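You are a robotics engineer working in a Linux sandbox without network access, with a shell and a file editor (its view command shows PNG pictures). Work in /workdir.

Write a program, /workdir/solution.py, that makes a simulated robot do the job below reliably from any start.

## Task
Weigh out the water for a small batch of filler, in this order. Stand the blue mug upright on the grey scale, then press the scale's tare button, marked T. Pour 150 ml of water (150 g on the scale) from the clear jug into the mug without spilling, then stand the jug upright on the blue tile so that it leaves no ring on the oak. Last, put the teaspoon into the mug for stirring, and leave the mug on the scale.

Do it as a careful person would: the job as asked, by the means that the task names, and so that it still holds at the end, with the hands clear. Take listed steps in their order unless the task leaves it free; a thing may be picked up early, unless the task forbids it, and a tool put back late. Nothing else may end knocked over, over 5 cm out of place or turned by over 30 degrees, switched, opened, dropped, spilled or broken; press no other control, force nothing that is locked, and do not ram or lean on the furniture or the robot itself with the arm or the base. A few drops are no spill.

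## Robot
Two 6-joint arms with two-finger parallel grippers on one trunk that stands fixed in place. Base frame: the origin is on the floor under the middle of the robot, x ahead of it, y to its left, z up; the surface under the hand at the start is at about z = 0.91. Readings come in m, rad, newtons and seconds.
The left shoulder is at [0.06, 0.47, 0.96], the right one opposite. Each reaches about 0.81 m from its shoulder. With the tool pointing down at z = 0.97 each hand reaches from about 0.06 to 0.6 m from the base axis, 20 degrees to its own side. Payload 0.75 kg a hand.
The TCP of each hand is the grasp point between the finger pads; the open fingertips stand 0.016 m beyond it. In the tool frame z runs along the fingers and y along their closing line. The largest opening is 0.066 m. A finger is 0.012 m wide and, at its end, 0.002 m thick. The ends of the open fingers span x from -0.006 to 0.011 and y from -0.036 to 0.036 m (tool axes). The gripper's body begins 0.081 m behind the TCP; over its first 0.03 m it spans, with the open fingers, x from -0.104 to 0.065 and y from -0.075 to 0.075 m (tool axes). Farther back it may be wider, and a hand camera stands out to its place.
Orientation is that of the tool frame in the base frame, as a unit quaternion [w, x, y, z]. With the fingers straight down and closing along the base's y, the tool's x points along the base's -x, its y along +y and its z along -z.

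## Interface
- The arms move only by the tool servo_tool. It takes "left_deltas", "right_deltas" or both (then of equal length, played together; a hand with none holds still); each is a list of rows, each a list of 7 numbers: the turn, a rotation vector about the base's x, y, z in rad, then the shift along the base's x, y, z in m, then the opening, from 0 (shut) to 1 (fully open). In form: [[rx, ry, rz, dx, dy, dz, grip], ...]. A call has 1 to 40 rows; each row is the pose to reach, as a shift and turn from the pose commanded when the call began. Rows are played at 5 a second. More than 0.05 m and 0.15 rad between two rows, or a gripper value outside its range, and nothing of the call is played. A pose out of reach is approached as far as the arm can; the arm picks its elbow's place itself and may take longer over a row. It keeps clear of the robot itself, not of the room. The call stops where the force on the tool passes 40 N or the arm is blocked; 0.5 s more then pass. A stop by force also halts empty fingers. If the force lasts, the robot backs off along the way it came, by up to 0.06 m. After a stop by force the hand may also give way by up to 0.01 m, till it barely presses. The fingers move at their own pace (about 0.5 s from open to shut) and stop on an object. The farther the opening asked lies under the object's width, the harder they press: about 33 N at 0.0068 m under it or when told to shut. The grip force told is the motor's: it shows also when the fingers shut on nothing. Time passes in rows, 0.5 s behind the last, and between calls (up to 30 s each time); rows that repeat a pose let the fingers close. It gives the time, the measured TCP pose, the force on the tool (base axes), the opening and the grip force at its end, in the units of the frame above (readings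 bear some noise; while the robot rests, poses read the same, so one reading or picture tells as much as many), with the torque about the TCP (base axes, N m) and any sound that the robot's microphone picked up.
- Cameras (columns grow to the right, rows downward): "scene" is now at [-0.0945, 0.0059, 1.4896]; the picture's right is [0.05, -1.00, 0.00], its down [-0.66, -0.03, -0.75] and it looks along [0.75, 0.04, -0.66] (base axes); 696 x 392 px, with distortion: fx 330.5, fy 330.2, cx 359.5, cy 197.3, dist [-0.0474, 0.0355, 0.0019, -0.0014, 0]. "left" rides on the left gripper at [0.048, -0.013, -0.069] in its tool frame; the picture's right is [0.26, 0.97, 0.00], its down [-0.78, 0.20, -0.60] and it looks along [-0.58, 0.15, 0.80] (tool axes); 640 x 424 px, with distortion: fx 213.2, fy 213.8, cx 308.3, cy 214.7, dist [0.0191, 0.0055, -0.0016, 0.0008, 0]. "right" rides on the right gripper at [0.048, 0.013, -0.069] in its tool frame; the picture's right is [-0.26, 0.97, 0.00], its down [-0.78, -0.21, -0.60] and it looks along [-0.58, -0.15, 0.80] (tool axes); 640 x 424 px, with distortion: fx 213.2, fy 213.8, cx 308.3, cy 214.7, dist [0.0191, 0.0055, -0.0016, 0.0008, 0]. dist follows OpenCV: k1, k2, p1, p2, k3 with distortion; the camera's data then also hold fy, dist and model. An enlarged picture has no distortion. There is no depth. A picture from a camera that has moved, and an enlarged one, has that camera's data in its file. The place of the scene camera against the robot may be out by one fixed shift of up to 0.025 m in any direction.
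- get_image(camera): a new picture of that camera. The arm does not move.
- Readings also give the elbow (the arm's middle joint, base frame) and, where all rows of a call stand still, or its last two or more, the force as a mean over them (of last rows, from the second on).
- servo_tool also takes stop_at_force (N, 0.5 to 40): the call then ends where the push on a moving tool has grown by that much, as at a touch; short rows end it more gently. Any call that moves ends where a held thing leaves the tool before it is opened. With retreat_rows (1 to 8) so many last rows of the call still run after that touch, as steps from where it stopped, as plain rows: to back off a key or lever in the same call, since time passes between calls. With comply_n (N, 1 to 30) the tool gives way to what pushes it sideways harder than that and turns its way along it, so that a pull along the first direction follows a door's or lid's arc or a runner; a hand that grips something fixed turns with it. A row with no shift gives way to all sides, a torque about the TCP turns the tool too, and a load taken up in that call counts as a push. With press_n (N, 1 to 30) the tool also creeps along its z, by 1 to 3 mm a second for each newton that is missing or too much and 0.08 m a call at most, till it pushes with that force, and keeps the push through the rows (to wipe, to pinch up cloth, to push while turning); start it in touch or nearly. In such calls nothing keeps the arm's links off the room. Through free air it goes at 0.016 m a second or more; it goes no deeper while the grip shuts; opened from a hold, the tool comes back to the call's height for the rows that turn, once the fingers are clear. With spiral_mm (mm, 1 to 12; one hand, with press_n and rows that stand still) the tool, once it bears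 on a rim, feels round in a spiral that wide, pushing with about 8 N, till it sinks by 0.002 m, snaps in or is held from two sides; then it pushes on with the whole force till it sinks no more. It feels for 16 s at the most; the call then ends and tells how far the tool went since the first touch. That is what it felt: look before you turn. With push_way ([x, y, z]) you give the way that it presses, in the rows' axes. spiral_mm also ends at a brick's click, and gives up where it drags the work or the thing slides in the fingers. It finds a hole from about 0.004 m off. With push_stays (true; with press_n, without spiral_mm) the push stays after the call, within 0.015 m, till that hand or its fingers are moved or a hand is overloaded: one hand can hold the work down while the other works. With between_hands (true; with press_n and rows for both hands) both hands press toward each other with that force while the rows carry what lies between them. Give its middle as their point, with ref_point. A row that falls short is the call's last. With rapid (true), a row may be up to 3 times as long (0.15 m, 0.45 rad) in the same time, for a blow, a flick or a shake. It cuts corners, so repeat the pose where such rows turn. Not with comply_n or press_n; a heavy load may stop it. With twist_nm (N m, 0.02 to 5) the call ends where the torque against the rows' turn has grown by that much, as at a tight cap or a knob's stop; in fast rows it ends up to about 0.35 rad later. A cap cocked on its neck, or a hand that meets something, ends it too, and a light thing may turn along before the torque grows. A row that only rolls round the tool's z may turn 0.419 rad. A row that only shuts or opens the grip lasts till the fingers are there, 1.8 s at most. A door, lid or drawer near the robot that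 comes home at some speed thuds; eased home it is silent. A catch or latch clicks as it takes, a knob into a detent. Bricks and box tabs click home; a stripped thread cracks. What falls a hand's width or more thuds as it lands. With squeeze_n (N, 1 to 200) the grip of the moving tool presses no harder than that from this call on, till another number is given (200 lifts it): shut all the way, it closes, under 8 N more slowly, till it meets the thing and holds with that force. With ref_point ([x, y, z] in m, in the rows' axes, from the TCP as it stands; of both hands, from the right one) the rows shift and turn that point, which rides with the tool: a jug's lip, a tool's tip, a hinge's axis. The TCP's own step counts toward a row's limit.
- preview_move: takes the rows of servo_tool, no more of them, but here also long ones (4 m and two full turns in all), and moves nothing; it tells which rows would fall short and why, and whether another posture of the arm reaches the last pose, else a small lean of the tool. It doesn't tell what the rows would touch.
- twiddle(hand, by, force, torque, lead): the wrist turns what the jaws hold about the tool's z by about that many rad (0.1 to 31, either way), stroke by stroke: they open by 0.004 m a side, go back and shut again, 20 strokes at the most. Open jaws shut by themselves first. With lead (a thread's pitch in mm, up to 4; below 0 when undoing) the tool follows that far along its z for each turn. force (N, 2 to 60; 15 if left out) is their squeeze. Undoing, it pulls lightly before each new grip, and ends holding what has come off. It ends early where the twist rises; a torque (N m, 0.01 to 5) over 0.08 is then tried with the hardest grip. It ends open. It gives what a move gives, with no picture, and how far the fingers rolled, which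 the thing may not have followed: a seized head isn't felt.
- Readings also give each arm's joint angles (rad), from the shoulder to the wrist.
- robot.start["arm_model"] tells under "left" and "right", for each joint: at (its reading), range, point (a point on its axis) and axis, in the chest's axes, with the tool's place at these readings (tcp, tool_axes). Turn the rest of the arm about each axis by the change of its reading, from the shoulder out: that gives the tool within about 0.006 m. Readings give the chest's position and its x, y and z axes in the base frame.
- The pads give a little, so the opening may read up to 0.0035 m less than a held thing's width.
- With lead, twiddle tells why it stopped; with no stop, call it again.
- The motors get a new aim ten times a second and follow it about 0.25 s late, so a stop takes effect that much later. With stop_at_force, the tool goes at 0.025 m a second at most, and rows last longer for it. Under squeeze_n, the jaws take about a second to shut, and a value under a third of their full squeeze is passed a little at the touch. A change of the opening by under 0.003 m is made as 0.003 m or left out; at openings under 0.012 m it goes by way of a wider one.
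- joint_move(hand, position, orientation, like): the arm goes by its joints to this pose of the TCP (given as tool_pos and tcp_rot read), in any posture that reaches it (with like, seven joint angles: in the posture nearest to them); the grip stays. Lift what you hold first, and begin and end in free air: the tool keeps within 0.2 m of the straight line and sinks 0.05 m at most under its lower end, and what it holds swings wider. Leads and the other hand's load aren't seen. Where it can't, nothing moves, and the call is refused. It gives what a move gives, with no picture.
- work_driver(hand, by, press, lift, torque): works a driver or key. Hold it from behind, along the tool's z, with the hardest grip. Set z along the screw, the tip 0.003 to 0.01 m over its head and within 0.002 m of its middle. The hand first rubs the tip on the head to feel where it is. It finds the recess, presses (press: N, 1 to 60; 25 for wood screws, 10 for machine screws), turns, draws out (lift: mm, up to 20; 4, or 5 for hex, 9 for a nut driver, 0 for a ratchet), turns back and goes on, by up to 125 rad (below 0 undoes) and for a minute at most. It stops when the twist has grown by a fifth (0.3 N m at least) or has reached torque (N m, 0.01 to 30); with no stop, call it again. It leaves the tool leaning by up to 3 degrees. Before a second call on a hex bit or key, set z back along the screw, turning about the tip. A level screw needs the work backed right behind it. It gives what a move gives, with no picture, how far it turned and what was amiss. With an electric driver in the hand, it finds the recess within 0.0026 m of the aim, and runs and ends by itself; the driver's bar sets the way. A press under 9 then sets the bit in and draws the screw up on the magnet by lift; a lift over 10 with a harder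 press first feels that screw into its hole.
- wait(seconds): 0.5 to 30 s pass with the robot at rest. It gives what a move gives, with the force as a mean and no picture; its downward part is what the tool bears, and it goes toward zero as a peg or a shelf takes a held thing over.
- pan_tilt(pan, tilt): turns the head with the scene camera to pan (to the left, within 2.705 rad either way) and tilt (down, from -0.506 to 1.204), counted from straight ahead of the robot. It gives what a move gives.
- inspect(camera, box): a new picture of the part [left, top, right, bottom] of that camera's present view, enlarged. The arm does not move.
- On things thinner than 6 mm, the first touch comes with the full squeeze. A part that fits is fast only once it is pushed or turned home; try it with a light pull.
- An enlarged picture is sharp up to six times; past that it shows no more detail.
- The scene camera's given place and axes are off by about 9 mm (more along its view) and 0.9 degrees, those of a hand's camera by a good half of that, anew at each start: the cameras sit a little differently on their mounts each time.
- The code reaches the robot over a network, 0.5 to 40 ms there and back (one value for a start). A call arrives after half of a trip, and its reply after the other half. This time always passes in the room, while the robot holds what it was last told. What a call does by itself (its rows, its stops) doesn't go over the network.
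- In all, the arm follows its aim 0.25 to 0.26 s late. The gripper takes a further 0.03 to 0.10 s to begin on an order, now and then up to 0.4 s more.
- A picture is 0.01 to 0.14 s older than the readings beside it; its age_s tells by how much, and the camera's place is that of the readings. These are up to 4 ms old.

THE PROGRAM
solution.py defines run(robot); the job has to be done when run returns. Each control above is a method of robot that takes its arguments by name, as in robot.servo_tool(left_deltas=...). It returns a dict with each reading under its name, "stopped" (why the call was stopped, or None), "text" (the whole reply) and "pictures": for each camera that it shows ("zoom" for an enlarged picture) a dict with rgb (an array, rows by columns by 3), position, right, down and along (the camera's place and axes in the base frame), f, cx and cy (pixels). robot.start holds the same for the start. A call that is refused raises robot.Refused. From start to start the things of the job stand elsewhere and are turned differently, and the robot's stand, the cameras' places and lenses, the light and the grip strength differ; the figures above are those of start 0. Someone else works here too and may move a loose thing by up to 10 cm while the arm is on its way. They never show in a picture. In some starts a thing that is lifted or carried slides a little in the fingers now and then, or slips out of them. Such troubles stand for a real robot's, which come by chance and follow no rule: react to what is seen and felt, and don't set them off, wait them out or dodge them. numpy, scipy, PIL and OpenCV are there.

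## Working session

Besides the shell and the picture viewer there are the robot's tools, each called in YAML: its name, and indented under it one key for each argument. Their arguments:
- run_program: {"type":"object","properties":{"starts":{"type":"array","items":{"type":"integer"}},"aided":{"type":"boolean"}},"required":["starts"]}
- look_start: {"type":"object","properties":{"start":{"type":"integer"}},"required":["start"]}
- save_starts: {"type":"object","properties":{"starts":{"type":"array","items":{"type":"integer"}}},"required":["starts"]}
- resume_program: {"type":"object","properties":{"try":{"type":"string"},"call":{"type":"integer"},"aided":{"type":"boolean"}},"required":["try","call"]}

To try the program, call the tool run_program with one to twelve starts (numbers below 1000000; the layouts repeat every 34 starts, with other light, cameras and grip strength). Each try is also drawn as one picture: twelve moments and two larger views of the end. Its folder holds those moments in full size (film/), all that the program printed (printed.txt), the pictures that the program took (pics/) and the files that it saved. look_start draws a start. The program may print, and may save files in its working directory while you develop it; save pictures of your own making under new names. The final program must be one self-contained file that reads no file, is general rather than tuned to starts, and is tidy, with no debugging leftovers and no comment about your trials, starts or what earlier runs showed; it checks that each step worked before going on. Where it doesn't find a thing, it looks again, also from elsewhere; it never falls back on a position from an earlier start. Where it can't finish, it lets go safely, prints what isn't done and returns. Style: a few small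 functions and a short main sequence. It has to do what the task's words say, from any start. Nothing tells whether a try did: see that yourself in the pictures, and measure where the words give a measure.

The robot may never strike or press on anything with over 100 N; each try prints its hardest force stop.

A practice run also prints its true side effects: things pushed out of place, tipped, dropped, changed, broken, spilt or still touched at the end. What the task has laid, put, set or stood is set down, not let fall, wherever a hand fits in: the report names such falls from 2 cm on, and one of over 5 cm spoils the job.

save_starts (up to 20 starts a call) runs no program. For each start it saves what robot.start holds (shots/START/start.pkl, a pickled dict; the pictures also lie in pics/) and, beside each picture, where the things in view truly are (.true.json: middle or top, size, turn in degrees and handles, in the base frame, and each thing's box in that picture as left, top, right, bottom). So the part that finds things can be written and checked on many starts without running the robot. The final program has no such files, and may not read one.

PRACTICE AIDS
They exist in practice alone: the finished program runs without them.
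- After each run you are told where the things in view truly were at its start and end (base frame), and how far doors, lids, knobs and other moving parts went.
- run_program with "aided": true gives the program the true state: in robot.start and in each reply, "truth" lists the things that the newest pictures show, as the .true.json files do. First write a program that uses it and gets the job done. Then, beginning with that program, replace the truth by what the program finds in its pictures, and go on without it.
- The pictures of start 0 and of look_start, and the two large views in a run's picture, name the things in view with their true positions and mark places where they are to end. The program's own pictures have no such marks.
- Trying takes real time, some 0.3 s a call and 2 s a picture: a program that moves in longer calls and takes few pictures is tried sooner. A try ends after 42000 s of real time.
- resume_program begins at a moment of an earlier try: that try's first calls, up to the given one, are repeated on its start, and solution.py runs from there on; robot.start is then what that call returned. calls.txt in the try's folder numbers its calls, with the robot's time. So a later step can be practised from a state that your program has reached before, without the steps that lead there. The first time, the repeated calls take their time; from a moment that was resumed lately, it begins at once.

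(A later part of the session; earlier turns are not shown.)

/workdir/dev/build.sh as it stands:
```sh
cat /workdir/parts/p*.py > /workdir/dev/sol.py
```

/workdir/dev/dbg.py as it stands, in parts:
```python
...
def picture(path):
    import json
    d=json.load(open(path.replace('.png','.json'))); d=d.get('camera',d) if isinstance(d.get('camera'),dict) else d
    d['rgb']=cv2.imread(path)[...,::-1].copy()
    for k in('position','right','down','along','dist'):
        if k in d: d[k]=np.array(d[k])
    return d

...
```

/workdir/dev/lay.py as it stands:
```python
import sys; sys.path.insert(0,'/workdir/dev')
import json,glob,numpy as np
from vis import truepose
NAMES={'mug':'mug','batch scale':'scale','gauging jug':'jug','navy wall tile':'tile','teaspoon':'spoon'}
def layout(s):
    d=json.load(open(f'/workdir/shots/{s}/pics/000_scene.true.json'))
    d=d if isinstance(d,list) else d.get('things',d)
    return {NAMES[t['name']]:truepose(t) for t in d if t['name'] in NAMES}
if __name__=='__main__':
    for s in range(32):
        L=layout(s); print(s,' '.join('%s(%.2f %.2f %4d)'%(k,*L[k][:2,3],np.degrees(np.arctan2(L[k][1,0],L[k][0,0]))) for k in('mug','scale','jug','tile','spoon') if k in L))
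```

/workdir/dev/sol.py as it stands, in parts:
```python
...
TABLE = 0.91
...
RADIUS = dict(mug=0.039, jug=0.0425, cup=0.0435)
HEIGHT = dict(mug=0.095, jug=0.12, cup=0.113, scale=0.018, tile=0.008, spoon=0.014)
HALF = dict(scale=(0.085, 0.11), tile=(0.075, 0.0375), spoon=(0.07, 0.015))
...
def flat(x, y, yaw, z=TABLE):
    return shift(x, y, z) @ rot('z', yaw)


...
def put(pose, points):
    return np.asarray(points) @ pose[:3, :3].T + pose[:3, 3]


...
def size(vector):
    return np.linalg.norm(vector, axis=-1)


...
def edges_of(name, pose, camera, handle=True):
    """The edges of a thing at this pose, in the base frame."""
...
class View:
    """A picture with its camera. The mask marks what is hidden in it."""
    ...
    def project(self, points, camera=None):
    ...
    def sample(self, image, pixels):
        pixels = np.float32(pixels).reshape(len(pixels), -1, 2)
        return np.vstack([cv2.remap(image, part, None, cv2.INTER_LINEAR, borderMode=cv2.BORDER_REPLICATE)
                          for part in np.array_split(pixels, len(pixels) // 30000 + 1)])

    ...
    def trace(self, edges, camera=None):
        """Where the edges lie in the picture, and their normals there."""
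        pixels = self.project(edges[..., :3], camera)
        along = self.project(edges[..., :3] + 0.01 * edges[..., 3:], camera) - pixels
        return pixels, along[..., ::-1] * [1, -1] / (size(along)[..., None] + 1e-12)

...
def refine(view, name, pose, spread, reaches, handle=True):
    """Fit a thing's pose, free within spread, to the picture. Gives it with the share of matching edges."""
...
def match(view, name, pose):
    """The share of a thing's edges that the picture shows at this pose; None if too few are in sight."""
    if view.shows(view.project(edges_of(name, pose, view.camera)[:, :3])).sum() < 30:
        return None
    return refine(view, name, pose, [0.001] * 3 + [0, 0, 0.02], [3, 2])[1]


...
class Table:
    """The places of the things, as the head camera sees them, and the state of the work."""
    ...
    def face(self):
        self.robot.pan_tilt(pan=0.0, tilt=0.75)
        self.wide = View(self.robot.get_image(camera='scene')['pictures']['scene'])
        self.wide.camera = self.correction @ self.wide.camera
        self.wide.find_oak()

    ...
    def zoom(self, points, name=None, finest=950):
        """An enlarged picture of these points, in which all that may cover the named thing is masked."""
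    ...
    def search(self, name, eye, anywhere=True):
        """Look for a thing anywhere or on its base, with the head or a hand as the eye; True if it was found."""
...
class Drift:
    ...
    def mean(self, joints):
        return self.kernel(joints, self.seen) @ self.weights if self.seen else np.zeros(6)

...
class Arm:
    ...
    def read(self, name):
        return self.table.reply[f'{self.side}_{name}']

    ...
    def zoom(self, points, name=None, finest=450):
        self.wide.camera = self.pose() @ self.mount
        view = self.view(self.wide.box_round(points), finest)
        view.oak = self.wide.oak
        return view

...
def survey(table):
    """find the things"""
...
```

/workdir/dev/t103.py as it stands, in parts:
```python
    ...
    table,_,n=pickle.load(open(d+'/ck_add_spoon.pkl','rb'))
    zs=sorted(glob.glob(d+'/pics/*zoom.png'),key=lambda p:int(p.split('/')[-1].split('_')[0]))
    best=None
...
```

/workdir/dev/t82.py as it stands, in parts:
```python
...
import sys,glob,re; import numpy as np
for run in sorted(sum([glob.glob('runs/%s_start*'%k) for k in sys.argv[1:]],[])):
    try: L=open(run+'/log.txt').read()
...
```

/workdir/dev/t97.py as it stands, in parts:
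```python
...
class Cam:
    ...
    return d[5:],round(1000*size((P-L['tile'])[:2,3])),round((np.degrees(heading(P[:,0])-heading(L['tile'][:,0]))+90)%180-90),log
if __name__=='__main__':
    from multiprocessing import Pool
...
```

View /workdir/dev/m1.png

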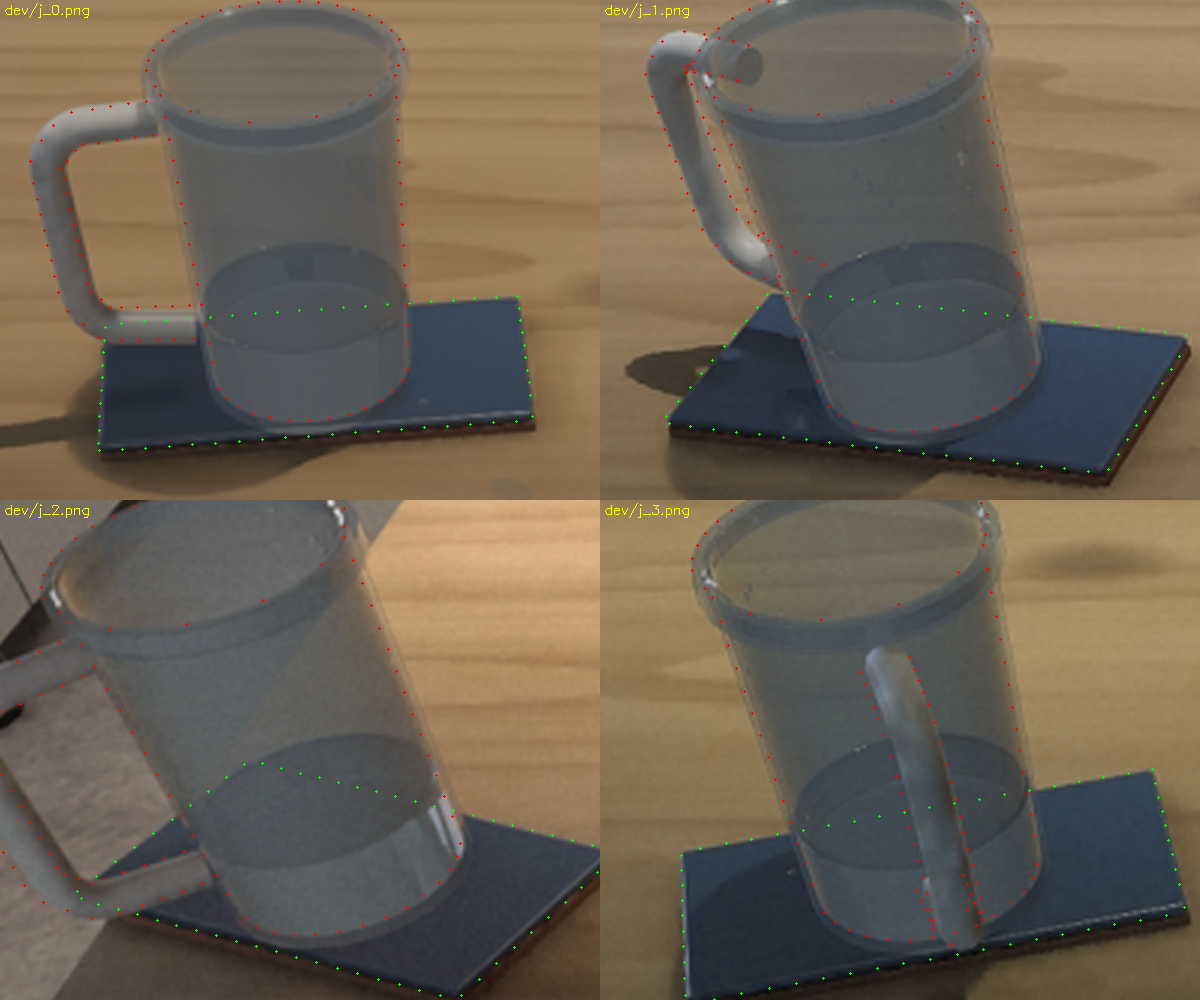

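```bash
cd /workdir && cat > dev/t104.py <<'E'
"""bias of the jug's fit on the tile against the foot arc's height"""
import sys,re; sys.path.insert(0,'/workdir/dev')
from t97 import *
D=eval(re.search(r'D=(\[.*?\])\nA=',open('dev/t101.py').read(),re.S)[1])
ZS=(0.0015,0.003,0.0045,0.006)
base=sol.wall_edges
def with_z(z):
    def f(name,eye):
        e=base(name,eye)
        if name=='jug': e[-14:,2]=z
        return e
    sol.wall_edges=f
def two(e):
    s,j,jy,tl,ty=e; d=sorted(glob.glob('runs/06[456]_start%d'%s))[-1]; out=[]
    zs=sorted(glob.glob(d+'/pics/*zoom.png'),key=lambda p:-int(p.split('/')[-1].split('_')[0]))
    for z in ZS:
        with_z(z); t=Table(Cam(d)); t.face(); survey(t)
        a=np.radians(jy); rel=np.array(j)-0.023*np.array([np.cos(a),np.sin(a)])-tl
        P=flat(*(t.things['tile'][:2,3]+rel),a,TABLE+0.008)
        for p in zs:
            v=View(dbg.picture(p),950); v.camera=t.correction@v.camera
            if size(v.camera[:3,3]-t.wide.camera[:3,3])<0.1 and v.focal[0]>700 and size(v.project(put(P,[0,0,0.06]))-v.extent/2)<45: break
        else: return None
        Q,sh=refine(v,'jug',P,[0.004,0.004,0,0,0,0.04],[5,3,2,2]); u=P[:2,3]-[-0.09,0]; u/=size(u); er=(Q-P)[:2,3]
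        v0=t.views['jug']; out.append([1000*er@u,1000*er@(u[::-1]*[-1,1]),sh,match(v0,'jug',t.things['jug'])])
    return out
if __name__=='__main__':
    from multiprocessing import Pool
    R=np.array([r for r in Pool(2).map(two,D,1) if r]); np.set_printoptions(precision=2,suppress=True)
    print(len(R),'radial tang share share-on-oak'); print(np.c_[np.array(ZS)*1000,R.mean(0)]); print(R.std(0)); print(R[:,:,0].T)
E
OMP_NUM_THREADS=1 python dev/t104.py
```

```text
multiprocessing.pool.RemoteTraceback: 
"""
Traceback (most recent call last):
  File "/workdir/dev/t104.py", line 17, in two
    with_z(z); t=Table(Cam(d)); t.face(); survey(t)
                                          ~~~~~~^^^
  File "/workdir/dev/sol.py", line 1621, in survey
    find(table, name)
    ~~~~^^^^^^^^^^^^^
  File "/workdir/dev/sol.py", line 1438, in find
    raise Trouble(f'the {name} was not found')
sol.Trouble: the jug was not found
"""

The above exception was the direct cause of the following exception:

Traceback (most recent call last):
  File "/workdir/dev/t104.py", line 29, in <module>
    R=np.array([r for r in Pool(2).map(two,D,1) if r]); np.set_printoptions(precision=2,suppress=True)
                           ~~~~~~~~~~~^^^^^^^^^
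sol.Trouble: the jug was not found
```

```bash
cd /workdir && python - <<'E'
s=open('dev/t104.py').read()
s=s.replace("t.face(); survey(t)\n","t.face()\n        try: survey(t)\n        except Trouble as x: print(d,z,x); return None\n")
open('dev/t104.py','w').write(s)
E
OMP_NUM_THREADS=1 python dev/t104.py
```

```text
runs/065_start19 0.006 the jug was not found
23 radial tang share share-on-oak
[[1.5  3.42 0.1  0.64 0.62]
 [3.   2.77 0.08 0.58 0.6 ]
 [4.5  2.51 0.03 0.56 0.57]
 [6.   3.04 0.06 0.56 0.57]]
[[0.7  0.72 0.06 0.08]
 [0.99 0.87 0.06 0.11]
 [1.3  0.84 0.05 0.08]
 [0.97 0.8  0.06 0.08]]
[[ 4.49  2.66  4.88  2.39  3.78  3.09  3.07  2.95  3.12  3.45  4.18  3.53  4.08  2.66  4.51  3.95  2.12  3.84  3.51  3.32  3.52  2.72  2.9 ]
 [ 4.27  0.98  4.83  1.82  3.01  2.57  3.13  3.09  2.32  2.92  3.12  0.89  3.51  1.68  4.24  3.7   1.52  3.02  2.83  2.81  2.65  3.06  1.69]
 [-0.17  0.39  4.43  2.12  3.03  2.71  2.9   3.27  0.91  3.19  3.73 -0.13  3.53  2.1   3.99  4.06  1.25  3.17  2.47  3.18  2.92  3.46  1.16]
 [ 0.65  1.14  4.21  3.    3.42  2.55  2.41  3.81  2.72  3.58  4.23  3.04  3.75  2.35  4.14  4.46  1.5   3.39  2.99  3.79  3.26  3.2   2.29]]
```

```bash
cd /workdir && for d in runs/06[45]_start* runs/05[4-7]_start*; do awk -v d=$d '/STEP stand the jug/{f=1} /STEP put the/{f=0} f&&/-- track/{l=$0} f&&/-- descend/{n++} END{if(l)print d,n,l}' $d/log.txt; done | sed -E 's/-- track [0-9]+ \(([0-9-]+) ([0-9-]+).*ERR \[ *([^]]*)\].*/\1 \2 \3/' > /tmp/tr.txt; python - <<'E'
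import numpy as np
R=[]
for l in open('/tmp/tr.txt'):
    w=l.split()
    try: n,x,y,ex,ey,ez=map(float,w[1:7])
    except Exception: continue
    u=np.array([x+90,y]); u/=np.linalg.norm(u); R.append([n,ex*u[0]+ey*u[1],-ex*u[1]+ey*u[0],ez])
R=np.array(R); print(len(R),np.median(R,0).round(1),R.mean(0).round(1),R.std(0).round(1))
E
```

```text
58 [2.  0.5 1.2 1.2] [2.7 0.3 1.3 1. ] [1.5 4.2 1.1 2.3]
```

```bash
cd /workdir && cat > dev/t105.py <<'E'
"""edge profiles of the jug at its true pose on the tile"""
import sys,re; sys.path.insert(0,'/workdir/dev')
from t97 import *
D=eval(re.search(r'D=(\[.*?\])\nA=',open('dev/t101.py').read(),re.S)[1])
MM=np.arange(-8,8.1,0.5)
def prof(v,P):
    e=edges_of('jug',P,v.camera,False); out=[]
    for sl in(slice(32,44),slice(48,54),slice(57,65)):
        pts=e[sl,:3]; ray=pts-v.camera[:3,3]; d=size(ray).mean(); px,n=v.trace(e[sl]); n=n*np.sign(n[:,1:])
        line=px[:,None]+(MM/1000*v.focal[0]/d)[:,None]*n[:,None]
        g=size(v.sample(v.colour,line+0.5*n[:,None])-v.sample(v.colour,line-0.5*n[:,None])); out.append(g.mean(0))
    return out
def two(e):
    s,j,jy,tl,ty=e; d=sorted(glob.glob('runs/06[456]_start%d'%s))[-1]
    zs=sorted(glob.glob(d+'/pics/*zoom.png'),key=lambda p:-int(p.split('/')[-1].split('_')[0]))
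    t=Table(Cam(d)); t.face(); survey(t)
    a=np.radians(jy); rel=np.array(j)-0.023*np.array([np.cos(a),np.sin(a)])-tl
    P=flat(*(t.things['tile'][:2,3]+rel),a,TABLE+0.008)
    for p in zs:
        v=View(dbg.picture(p),950); v.camera=t.correction@v.camera
        if size(v.camera[:3,3]-t.wide.camera[:3,3])<0.1 and v.focal[0]>700 and size(v.project(put(P,[0,0,0.06]))-v.extent/2)<45: break
    else: return None
    Q,sh=refine(v,'jug',P,[0.004,0.004,0,0,0,0.04],[5,3,2,2])
    tile,_=refine(v,'tile',t.things['tile'],[0.004,0.004,0,0,0,0.04],[3,2,2])
    return prof(v,P),prof(v,Q),prof(t.views['jug'],t.things['jug']),1000*(tile-t.things['tile'])[:2,3],t.wide.camera[2,3]
if __name__=='__main__':
    from multiprocessing import Pool
    R=[r for r in Pool(2).map(two,D,1) if r]; np.set_printoptions(precision=0,suppress=True,linewidth=220)
    print(MM[::1]*10)
    for k,tag in enumerate(('true on tile','fit on tile','fit on oak')):
        print(tag); print(1000*np.mean([r[k] for r in R],0))
    print(np.round(np.mean([r[3] for r in R],0),1).tolist(),[round(r[4],3) for r in R])
E
OMP_NUM_THREADS=1 python dev/t105.py
```

```text
[-80. -75. -70. -65. -60. -55. -50. -45. -40. -35. -30. -25. -20. -15. -10.  -5.   0.   5.  10.  15.  20.  25.  30.  35.  40.  45.  50.  55.  60.  65.  70.  75.  80.]
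true on tile
[[ 23.  23.  22.  22.  23.  26.  35.  52.  79. 113. 148. 172. 181. 174. 155. 133. 114.  99.  84.  64.  44.  27.  16.  11.  13.  19.  31.  48.  68.  87.  96.  93.  80.]
 [ 19.  19.  20.  21.  22.  25.  31.  42.  54.  69.  85.  97. 103. 101.  93.  84.  75.  70.  67.  61.  53.  45.  39.  36.  34.  34.  36.  38.  41.  46.  50.  54.  55.]
 [ 10.  10.  11.  11.  11.  11.  11.  13.  18.  33.  59.  87. 109. 113.  94.  69.  51.  46.  60.  85. 113. 130. 126. 111.  98.  89.  87.  85.  86.  82.  78.  77.  77.]]
fit on tile
[[ 20.  21.  22.  22.  22.  22.  21.  22.  23.  28.  43.  69. 105. 143. 174. 189. 185. 166. 139. 116. 102.  89.  71.  49.  30.  17.  11.  12.  16.  26.  42.  63.  82.]
 [ 20.  19.  19.  19.  19.  20.  22.  25.  30.  36.  43.  50.  60.  74.  90. 102. 107. 101.  89.  80.  75.  73.  70.  63.  53.  44.  38.  35.  33.  33.  33.  35.  39.]
 [  9.   9.   9.  10.  10.  10.  11.  11.  11.  11.  11.  12.  16.  30.  56.  88. 113. 116.  97.  70.  51.  47.  59.  89. 118. 135. 130. 111.  97.  92.  89.  87.  84.]]
fit on oak
[[ 34.  36.  38.  40.  42.  43.  43.  42.  42.  43.  48.  60.  82. 112. 143. 162. 160. 144. 120.  96.  78.  63.  50.  37.  26.  17.  13.  13.  17.  23.  30.  39.  46.]
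 [ 20.  22.  25.  28.  32.  35.  38.  41.  48.  55.  59.  62.  69.  81.  90.  88.  83.  69.  54.  44.  42.  45.  49.  49.  46.  41.  37.  36.  34.  34.  33.  32.  31.]
 [  9.   9.   9.   8.   8.   9.   9.  10.  11.  12.  14.  18.  27.  42.  65.  92. 111. 113.  95.  74.  64.  69.  92. 120. 137. 133. 108.  77.  50.  32.  22.  18.  16.]]
[0.1, 0.1] [np.float64(1.487), np.float64(1.475), np.float64(1.485), np.float64(1.465), np.float64(1.477), np.float64(1.479), np.float64(1.482), np.float64(1.48), np.float64(1.481), np.float64(1.474), np.float64(1.493), np.float64(1.471), np.float64(1.481), np.float64(1.489), np.float64(1.473), np.float64(1.477), np.float64(1.486), np.float64(1.48), np.float64(1.472), np.float64(1.477), np.float64(1.479), np.float64(1.473), np.float64(1.462), np.float64(1.469)]
```

```bash
cd /workdir && cat > dev/t106.py <<'E'
"""the display after the pour and the end state, for each try of a run"""
import sys,glob,re; sys.path.insert(0,'/workdir/dev')
from t97 import *
rows=[]
for d in sorted(glob.glob('runs/%s_start*'%sys.argv[1]),key=lambda d:int(d.split('start')[1])):
    t=Table(Cam(d)); t.face(); survey(t); S=t.things['scale']
    calls=[l.split()[-1] for l in open(d+'/calls.txt')]; w=max(i for i,c in enumerate(calls) if c=='wait')
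    zs=sorted(glob.glob(d+'/pics/*zoom.png'),key=lambda p:int(p.split('/')[-1].split('_')[0]))
    p=zs[calls[:w].count('inspect')]; im=cv2.imread(p); h,wd=im.shape[:2]
    a=cv2.resize(im,(200,int(200*h/wd)))[:150]; a=np.vstack([a,np.zeros((150-len(a),200,3),'uint8')]); a=np.clip(a*(120/a[:100].mean()),0,255).astype('uint8')
    e=cv2.imread(sorted(glob.glob(d+'/film/*.png'))[-1]); k=e.shape[1]/696; V=t.wide
    c=V.project((S[:3,3]+t.things['tile'][:3,3])/2+[0,0,0.06])*k; x,y=np.int32(c)
    b=cv2.resize(e[max(y-int(48*k),0):y+int(48*k),max(x-int(96*k),0):x+int(96*k)],(300,150),interpolation=cv2.INTER_CUBIC); b=np.clip(b*(110/b.mean()),0,255).astype('uint8')
    r=np.hstack([a,b]); cv2.putText(r,d.split('start')[1],(2,146),0,0.6,(0,255,255),2); rows.append(r)
rows+=[rows[0]*0]*(-len(rows)%3)
cv2.imwrite('dev/m1.png',np.vstack([np.hstack(rows[i:i+3]) for i in range(0,len(rows),3)]))
E
OMP_NUM_THREADS=1 python dev/t106.py 066
```

```text
(no output)
```

View /workdir/dev/m1.png

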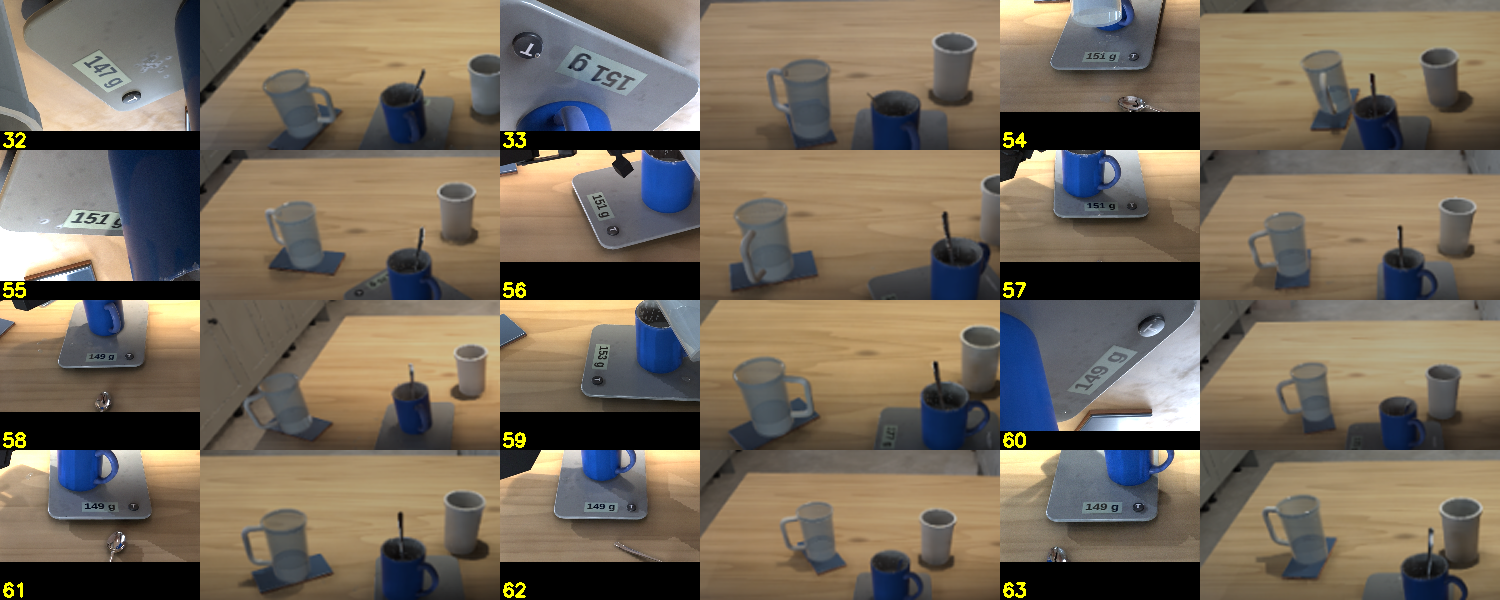

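```bash
cd /workdir && sed -e 's/^ZS=.*/ZS=(0.008,0.0095,0.0105,0.0115)/' -e 's/with_z(z); //' -e 's/TABLE+0.008)/TABLE+z)/' dev/t104.py > dev/t107.py && OMP_NUM_THREADS=1 python dev/t107.py; grep -n "HEIGHT\['tile'\]\|HEIGHT\[BASE\|HEIGHT\[name\]" dev/sol.py
```

```text
24 radial tang share share-on-oak
[[ 8.    3.39  0.06  0.64  0.61]
 [ 9.5   0.85  0.02  0.67  0.61]
 [10.5  -0.85 -0.03  0.67  0.61]
 [11.5  -2.54 -0.05  0.66  0.61]]
[[0.7  0.74 0.06 0.08]
 [0.62 0.72 0.05 0.08]
 [0.6  0.72 0.05 0.08]
 [0.62 0.74 0.05 0.08]]
[[ 4.49  2.66  4.88  2.39  3.78  3.09  3.07  2.75  2.95  3.12  3.45  4.18  3.53  4.08  2.66  4.51  3.95  2.12  3.84  3.51  3.32  3.52  2.72  2.9 ]
 [ 1.96 -0.17  2.02 -0.05  1.3   0.98  0.67  0.51  0.25  0.46  0.86  1.64  0.76  1.66  0.36  1.79  1.17  0.03  1.04  0.87  0.72  0.94  0.35  0.34]
 [ 0.17 -2.08  0.23 -1.65 -0.31 -0.44 -0.98 -0.96 -1.56 -1.32 -0.87 -0.13 -1.1  -0.03 -1.19  0.04 -0.6  -1.37 -0.77 -0.9  -0.99 -1.   -1.19 -1.36]
 [-1.51 -4.01 -1.56 -3.26 -1.96 -1.87 -2.86 -2.42 -3.34 -3.14 -2.58 -1.89 -2.91 -1.66 -2.73 -1.73 -2.22 -2.63 -2.5  -2.68 -2.76 -2.99 -2.68 -3.09]]
157:    (foot, top), height, front = WALL[name], HEIGHT[name], heading(eye)
184:    return (chord > 0) & (nearest > 0) & (points[:, 2] + entry * rays[:, 2] < HEIGHT[name] + more)
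207:        wall = [arc(foot + (top - foot) * k, HEIGHT[name] * k, 5, -1.1, 1.1) for k in (0.1, 0.35, 0.6, 0.85)]
208:        beside = [grid([0], [-top - 0.01, top + 0.01], HEIGHT[name] * np.array([0.3, 0.55, 0.8])),
209:                  arc(foot + 0.012, 0, 6, -1.3, 1.3), arc(top + 0.012, HEIGHT[name], 6, 1.9, 4.4)]
217:    inner, outer = (outline(length + more, width + more, 0.02, HEIGHT[name] / 2, 0.025) for more in (-0.025, 0.025))
352:        points = np.vstack([arc(RADIUS[name] + more, z, 16) for z in (0, HEIGHT[name] + more)])
354:        points = grid(*[(-k - more, k + more) for k in HALF[name]], (0, HEIGHT[name]))
564:        spots = spots[self.bears(spots, 0.015) & overview.shows(overview.project(spots + [0, 0, HEIGHT[name] / 2]))]
573:            spots = (spots + on_base[:, None] * [0, 0, HEIGHT[BASE[name]]])[on_base | anywhere]
821:    rings = [arc(foot + (top - foot) * k + 0.001, HEIGHT[name] * k, 17) for k in np.linspace(0, 1, 9)]
1171:    pinches = [(tool((0.0365, way * depth / 2 / np.tan(pitch), HEIGHT[name] - depth), way * np.pi / 2, pitch), pitch)
1270:    places = [(flat(*put(tile, [along, 0, 0])[:2], facing(arm, tile, hold) + swing, TABLE + HEIGHT['tile']),
```

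```bash
cd /workdir && python - <<'E'
import sys; sys.path.insert(0,'dev'); from ed import *
sub('p1','scale=0.018, tile=0.008, spoon=0.014','scale=0.018, tile=0.01, spoon=0.014')
E
sh dev/build.sh && python dev/lint.py && diff dev/sol.py dev/sol_v066.py; OMP_NUM_THREADS=1 python dev/t98.py "s<140" | cut -c1-120; cp dev/sol.py solution.py
```

```text
unused ['_', '__init__']
undefined []
zoom unused locals {'name'}
1821 lines; longest 120 over 120: 0
25c25
< HEIGHT = dict(mug=0.095, jug=0.12, cup=0.113, scale=0.018, tile=0.01, spoon=0.014)
---
> HEIGHT = dict(mug=0.095, jug=0.12, cup=0.113, scale=0.018, tile=0.008, spoon=0.014)
multiprocessing.pool.RemoteTraceback: 
"""
Traceback (most recent call last):
  File "/workdir/dev/t98.py", line 5, in two
    s=int(d.split('start')[1]); L=layout(s%34); t=Table(Cam(d)); t.face()
                                  ~~~~~~^^^^^^
  File "/workdir/dev/lay.py", line 6, in layout
    d=json.load(open(f'/workdir/shots/{s}/pics/000_scene.true.json'))
                ~~~~^^^^^^^^^^^^^^^^^^^^^^^^^^^^^^^^^^^^^^^^^^^^^^^^
FileNotFoundError: [Errno 2] No such file or directory: '/workdir/shots/32/pics/000_scene.true.json'
"""

The above exception was the direct cause of the following exception:

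Traceback (most recent call last):
  File "/workdir/dev/t98.py", line 19, in <module>
    R=[r for r in Pool(2).map(two,sel,1) if r]; E={}
                  ~~~~~~~~~~~^^^^^^^^^^^
FileNotFoundError: [Errno 2] No such file or directory: '/workdir/shots/32/pics/000_scene.true.json'
```

run_program:
  starts: [204,205,206,207,208,209,210,211,212,213,214,215]

```text
start 204: the program ran to its end; ended at 339 s after 301 calls; force stops 0; side effects: none; picture: runs/067_start204/film.png
truly, at the start (base frame, m): mug middle [0.447, -0.3, 0.957], turned 163.0 degrees; batch scale middle [0.541, -0.045, 0.919], turned 100.0 degrees; batch scale tare button middle [0.616, 0.024, 0.929], slid to -0.0 (shut 0.0, open 0.002); gauging jug middle [0.391, 0.188, 0.97], turned -172.0 degrees; navy wall tile middle [0.629, 0.229, 0.914], turned 17.0 degrees; teaspoon middle [0.321, -0.019, 0.917], turned 156.0 degrees
truly, at the end (base frame, m): mug middle [0.507, -0.046, 0.975], turned 175.0 degrees; batch scale middle [0.541, -0.045, 0.919], turned 100.0 degrees; batch scale tare button middle [0.616, 0.024, 0.929], slid to -0.0 (shut 0.0, open 0.002); gauging jug middle [0.608, 0.223, 0.978], turned -170.0 degrees; navy wall tile middle [0.629, 0.229, 0.914], turned 17.0 degrees; teaspoon middle [0.533, -0.027, 0.999], turned -110.0 degrees
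truly, parts that move: batch scale tare button slides from 0 (shut) to 2 (open) mm: -0 at the start, -0 to 2 on the way, -0 at the end
Done, with 151 g of water in the mug.

start 205: the program ran to its end; ended at 358 s after 338 calls; force stops 0; side effects: none; picture: runs/067_start205/film.png
truly, at the start (base frame, m): mug middle [0.743, -0.348, 0.957], turned -58.0 degrees; batch scale middle [0.65, -0.108, 0.919], turned -82.0 degrees; batch scale tare button middle [0.573, -0.175, 0.929], slid to -0.0 (shut 0.0, open 0.002); gauging jug middle [0.474, 0.128, 0.97], turned 154.0 degrees; navy wall tile middle [0.739, 0.156, 0.914], turned -83.0 degrees; teaspoon middle [0.442, -0.229, 0.917], turned -125.0 degrees
truly, at the end (base frame, m): mug middle [0.598, -0.074, 0.975], turned -172.0 degrees; batch scale middle [0.65, -0.108, 0.919], turned -82.0 degrees; batch scale tare button middle [0.573, -0.175, 0.929], slid to -0.0 (shut 0.0, open 0.002); gauging jug middle [0.724, 0.174, 0.978], turned 127.0 degrees; navy wall tile middle [0.739, 0.156, 0.914], turned -83.0 degrees; teaspoon middle [0.633, -0.055, 1.001], turned -139.0 degrees
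truly, parts that move: batch scale tare button slides from 0 (shut) to 2 (open) mm: -0 at the start, -0 to 2 on the way, -0 at the end
Done, with 145 g of water in the mug.

start 206: the program ran to its end; ended at 368 s after 355 calls; force stops 0; side effects: none; picture: runs/067_start206/film.png
truly, at the start (base frame, m): mug middle [0.417, -0.119, 0.957], turned 1.0 degrees; batch scale middle [0.541, 0.096, 0.919], turned -172.0 degrees; batch scale tare button middle [0.474, 0.173, 0.929], slid to -0.0 (shut 0.0, open 0.002); gauging jug middle [0.413, 0.383, 0.97], turned 120.0 degrees; navy wall tile middle [0.629, 0.314, 0.914], turned -140.0 degrees; teaspoon middle [0.284, 0.074, 0.917], turned -68.0 degrees
truly, at the end (base frame, m): mug middle [0.525, 0.081, 0.975], turned -174.0 degrees; batch scale middle [0.541, 0.096, 0.919], turned -172.0 degrees; batch scale tare button middle [0.474, 0.173, 0.929], slid to -0.0 (shut 0.0, open 0.002); gauging jug middle [0.657, 0.349, 0.978], turned 69.0 degrees; navy wall tile middle [0.629, 0.314, 0.914], turned -140.0 degrees; teaspoon middle [0.554, 0.063, 1.0], turned 109.0 degrees
truly, parts that move: batch scale tare button slides from 0 (shut) to 2 (open) mm: -0 at the start, -0 to 2 on the way, -0 at the end
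Trying to stand the mug on the scale: the mug is no longer where it was.
Done, with 152 g of water in the mug.

start 207: the program ran to its end; ended at 403 s after 376 calls; force stops 0; side effects: none; picture: runs/067_start207/film.png
truly, at the start (base frame, m): mug middle [0.486, -0.212, 0.957], turned -142.0 degrees; batch scale middle [0.58, 0.006, 0.919], turned -90.0 degrees; gauging jug middle [0.425, 0.194, 0.97], turned -123.0 degrees; navy wall tile middle [0.682, 0.252, 0.914], turned -96.0 degrees; teaspoon middle [0.344, -0.086, 0.917], turned -54.0 degrees
truly, at the end (base frame, m): mug middle [0.562, -0.03, 0.975], turned -125.0 degrees; batch scale middle [0.58, 0.006, 0.919], turned -90.0 degrees; batch scale tare button middle [0.494, -0.049, 0.929], slid to -0.0 (shut 0.0, open 0.002); gauging jug middle [0.679, 0.272, 0.978], turned 100.0 degrees; navy wall tile middle [0.682, 0.252, 0.914], turned -96.0 degrees; teaspoon middle [0.595, -0.011, 1.0], turned -165.0 degrees
truly, parts that move: batch scale tare button slides from 0 (shut) to 2 (open) mm: -0 at the start, -0 to 2 on the way, -0 at the end
Trying to stand the jug on the tile: the jug has slid in the left hand.
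Done, with 150 g of water in the mug.

start 208: the program ran to its end; ended at 528 s after 525 calls; force stops 0; side effects: none; picture: runs/067_start208/film.png
truly, at the start (base frame, m): mug middle [0.605, -0.237, 0.957], turned 90.0 degrees; batch scale middle [0.647, -0.011, 0.919], turned -6.0 degrees; gauging jug middle [0.513, 0.315, 0.97], turned 152.0 degrees; navy wall tile middle [0.719, 0.349, 0.914], turned -38.0 degrees; teaspoon middle [0.448, 0.069, 0.917], turned -69.0 degrees
truly, at the end (base frame, m): mug middle [0.623, 0.0, 0.975], turned -153.0 degrees; batch scale middle [0.647, -0.011, 0.919], turned -6.0 degrees; batch scale tare button middle [0.692, -0.103, 0.929], slid to -0.0 (shut 0.0, open 0.002); gauging jug middle [0.718, 0.378, 0.978], turned 108.0 degrees; navy wall tile middle [0.719, 0.349, 0.914], turned -38.0 degrees; teaspoon middle [0.448, 0.069, 0.917], turned -69.0 degrees
truly, parts that move: batch scale tare button slides from 0 (shut) to 2 (open) mm: -0 at the start, -0 to 2 on the way, -0 at the end
Trying to stand the mug on the scale: the mug has slid in the right hand.
Trying to stand the jug on the tile: the left hand has missed the jug.
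Trying to stand the jug on the tile: the left hand has missed the jug.
Trying to stand the jug on the tile: the left hand has missed the jug.
Trying to stand the jug on the tile: the left hand has missed the jug.
Trying to stand the jug on the tile: the left hand has missed the jug.
Trying to stand the jug on the tile: the left hand has missed the jug.
Trying to stand the jug on the tile: the left hand has missed the jug.
Trying to stand the jug on the tile: the left hand has missed the jug.
Not done: stand the jug on the tile; put the teaspoon into the mug

start 209: the program ran to its end; ended at 350 s after 329 calls; force stops 0; side effects: none; picture: runs/067_start209/film.png
truly, at the start (base frame, m): mug middle [0.39, -0.19, 0.957], turned -171.0 degrees; batch scale middle [0.58, 0.011, 0.919], turned -90.0 degrees; batch scale tare button middle [0.494, -0.044, 0.929], slid to -0.0 (shut 0.0, open 0.002); gauging jug middle [0.534, 0.182, 0.97], turned -129.0 degrees; navy wall tile middle [0.66, 0.335, 0.914], turned -172.0 degrees; teaspoon middle [0.364, -0.053, 0.917], turned 51.0 degrees
truly, at the end (base frame, m): mug middle [0.58, 0.0, 0.975], turned -134.0 degrees; batch scale middle [0.58, 0.011, 0.919], turned -90.0 degrees; batch scale tare button middle [0.494, -0.044, 0.929], slid to -0.0 (shut 0.0, open 0.002); gauging jug middle [0.643, 0.354, 0.978], turned 129.0 degrees; navy wall tile middle [0.66, 0.335, 0.914], turned -172.0 degrees; teaspoon middle [0.617, 0.021, 1.001], turned -151.0 degrees
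truly, parts that move: batch scale tare button slides from 0 (shut) to 2 (open) mm: -0 at the start, -0 to 2 on the way, -0 at the end
Done, with 151 g of water in the mug.

start 210: the program ran to its end; ended at 480 s after 435 calls; force stops 0; side effects: none; picture: runs/067_start210/film.png
truly, at the start (base frame, m): mug middle [0.309, -0.169, 0.957], turned 173.0 degrees; batch scale middle [0.455, 0.1, 0.919], turned -90.0 degrees; batch scale tare button middle [0.369, 0.045, 0.929], slid to -0.0 (shut 0.0, open 0.002); gauging jug middle [0.3, 0.328, 0.97], turned -46.0 degrees; navy wall tile middle [0.543, 0.265, 0.914], turned -170.0 degrees; teaspoon middle [0.3, 0.103, 0.917], turned 76.0 degrees
truly, at the end (base frame, m): mug middle [0.475, 0.072, 0.975], turned -120.0 degrees; batch scale middle [0.455, 0.1, 0.919], turned -90.0 degrees; batch scale tare button middle [0.369, 0.045, 0.929], slid to -0.0 (shut 0.0, open 0.002); gauging jug middle [0.53, 0.25, 0.978], turned -131.0 degrees; navy wall tile middle [0.543, 0.265, 0.914], turned -170.0 degrees; teaspoon middle [0.504, 0.083, 0.998], turned 167.0 degrees
truly, parts that move: batch scale tare button slides from 0 (shut) to 2 (open) mm: -0 at the start, -0 to 2 on the way, -0 at the end
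Trying to put the teaspoon into the mug: the mug is no longer where it was.
Done, with 150 g of water in the mug.

start 211: the program ran to its end; ended at 297 s after 292 calls; force stops 0; side effects: none; picture: runs/067_start211/film.png
truly, at the start (base frame, m): mug middle [0.484, -0.277, 0.957], turned -44.0 degrees; batch scale middle [0.537, -0.001, 0.919], turned -89.0 degrees; batch scale tare button middle [0.452, -0.058, 0.929], slid to -0.0 (shut 0.0, open 0.002); gauging jug middle [0.372, 0.188, 0.97], turned 155.0 degrees; navy wall tile middle [0.603, 0.272, 0.914], turned 38.0 degrees; teaspoon middle [0.335, 0.042, 0.917], turned 97.0 degrees
truly, at the end (base frame, m): mug middle [0.542, -0.014, 0.975], turned -120.0 degrees; batch scale middle [0.537, -0.001, 0.919], turned -89.0 degrees; batch scale tare button middle [0.452, -0.058, 0.929], slid to -0.0 (shut 0.0, open 0.002); gauging jug middle [0.583, 0.26, 0.978], turned -150.0 degrees; navy wall tile middle [0.603, 0.272, 0.914], turned 38.0 degrees; teaspoon middle [0.542, -0.021, 0.999], turned 71.0 degrees
truly, parts that move: batch scale tare button slides from 0 (shut) to 2 (open) mm: -0 at the start, -0 to 2 on the way, -0 at the end
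Done, with 151 g of water in the mug.

start 212: the program ran to its end; ended at 419 s after 374 calls; force stops 0; side effects: none; picture: runs/067_start212/film.png
truly, at the start (base frame, m): mug middle [0.496, -0.168, 0.957], turned 86.0 degrees; batch scale middle [0.63, 0.006, 0.919], turned -90.0 degrees; batch scale tare button middle [0.544, -0.049, 0.929], slid to -0.0 (shut 0.0, open 0.002); gauging jug middle [0.462, 0.188, 0.97], turned 52.0 degrees; navy wall tile middle [0.673, 0.277, 0.914], turned -18.0 degrees; teaspoon middle [0.39, -0.03, 0.917], turned 78.0 degrees
truly, at the end (base frame, m): mug middle [0.592, -0.005, 0.975], turned -154.0 degrees; batch scale middle [0.63, 0.006, 0.919], turned -90.0 degrees; batch scale tare button middle [0.544, -0.049, 0.929], slid to -0.0 (shut 0.0, open 0.002); gauging jug middle [0.663, 0.296, 0.978], turned 118.0 degrees; navy wall tile middle [0.673, 0.277, 0.914], turned -18.0 degrees; teaspoon middle [0.6, -0.018, 0.999], turned 70.0 degrees
truly, parts that move: batch scale tare button slides from 0 (shut) to 2 (open) mm: -0 at the start, -0 to 2 on the way, -0 at the end
Done, with 147 g of water in the mug.

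start 213: the program ran to its end; ended at 369 s after 353 calls; force stops 0; side effects: none; picture: runs/067_start213/film.png
truly, at the start (base frame, m): mug middle [0.566, -0.098, 0.957], turned 1.0 degrees; batch scale middle [0.555, 0.09, 0.919], turned -158.0 degrees; batch scale tare button middle [0.472, 0.149, 0.929], slid to -0.0 (shut 0.0, open 0.002); gauging jug middle [0.38, 0.384, 0.97], turned 88.0 degrees; navy wall tile middle [0.682, 0.332, 0.914], turned -4.0 degrees; teaspoon middle [0.316, 0.06, 0.917], turned 145.0 degrees
truly, at the end (base frame, m): mug middle [0.546, 0.066, 0.975], turned -129.0 degrees; batch scale middle [0.555, 0.09, 0.919], turned -158.0 degrees; batch scale tare button middle [0.472, 0.149, 0.929], slid to -0.0 (shut 0.0, open 0.002); gauging jug middle [0.684, 0.355, 0.978], turned 89.0 degrees; navy wall tile middle [0.682, 0.332, 0.914], turned -4.0 degrees; teaspoon middle [0.572, 0.063, 1.0], turned 127.0 degrees
truly, parts that move: batch scale tare button slides from 0 (shut) to 2 (open) mm: -0 at the start, -0 to 2 on the way, -0 at the end
Trying to stand the mug on the scale: the handle of the mug points elsewhere.
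Done, with 153 g of water in the mug.

start 214: the program ran to its end; ended at 292 s after 294 calls; force stops 0; side effects: none; picture: runs/067_start214/film.png
truly, at the start (base frame, m): mug middle [0.521, -0.221, 0.957], turned -173.0 degrees; batch scale middle [0.542, -0.028, 0.919], turned -77.0 degrees; batch scale tare button middle [0.471, -0.101, 0.929], slid to -0.0 (shut 0.0, open 0.002); gauging jug middle [0.4, 0.346, 0.97], turned 105.0 degrees; navy wall tile middle [0.577, 0.346, 0.914], turned 73.0 degrees; teaspoon middle [0.306, 0.04, 0.917], turned 175.0 degrees
truly, at the end (base frame, m): mug middle [0.54, -0.036, 0.975], turned -136.0 degrees; batch scale middle [0.542, -0.028, 0.919], turned -77.0 degrees; batch scale tare button middle [0.471, -0.101, 0.929], slid to -0.0 (shut 0.0, open 0.002); gauging jug middle [0.573, 0.366, 0.978], turned 102.0 degrees; navy wall tile middle [0.577, 0.346, 0.914], turned 73.0 degrees; teaspoon middle [0.575, -0.033, 1.0], turned 151.0 degrees
truly, parts that move: batch scale tare button slides from 0 (shut) to 2 (open) mm: -0 at the start, -0 to 2 on the way, -0 at the end
Trying to stand the mug on the scale: the mug is no longer where it was.
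Done, with 153 g of water in the mug.

start 215: the program ran to its end; ended at 395 s after 347 calls; force stops 0; side effects: none; picture: runs/067_start215/film.png
truly, at the start (base frame, m): mug middle [0.475, -0.155, 0.957], turned -171.0 degrees; batch scale middle [0.568, 0.038, 0.919], turned 106.0 degrees; gauging jug middle [0.381, 0.263, 0.97], turned 55.0 degrees; navy wall tile middle [0.695, 0.281, 0.914], turned -87.0 degrees; teaspoon middle [0.345, -0.004, 0.917], turned 123.0 degrees
truly, at the end (base frame, m): mug middle [0.549, 0.028, 0.975], turned -135.0 degrees; batch scale middle [0.568, 0.038, 0.919], turned 106.0 degrees; batch scale tare button middle [0.636, 0.114, 0.929], slid to -0.0 (shut 0.0, open 0.002); gauging jug middle [0.704, 0.303, 0.978], turned 76.0 degrees; navy wall tile middle [0.695, 0.281, 0.914], turned -87.0 degrees; teaspoon middle [0.573, 0.063, 1.001], turned -123.0 degrees
truly, parts that move: batch scale tare button slides from 0 (shut) to 2 (open) mm: -0 at the start, -0 to 2 on the way, -0 at the end
Trying to put the teaspoon into the mug: the spoon has slipped out of the right hand.
Done, with 153 g of water in the mug.
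```

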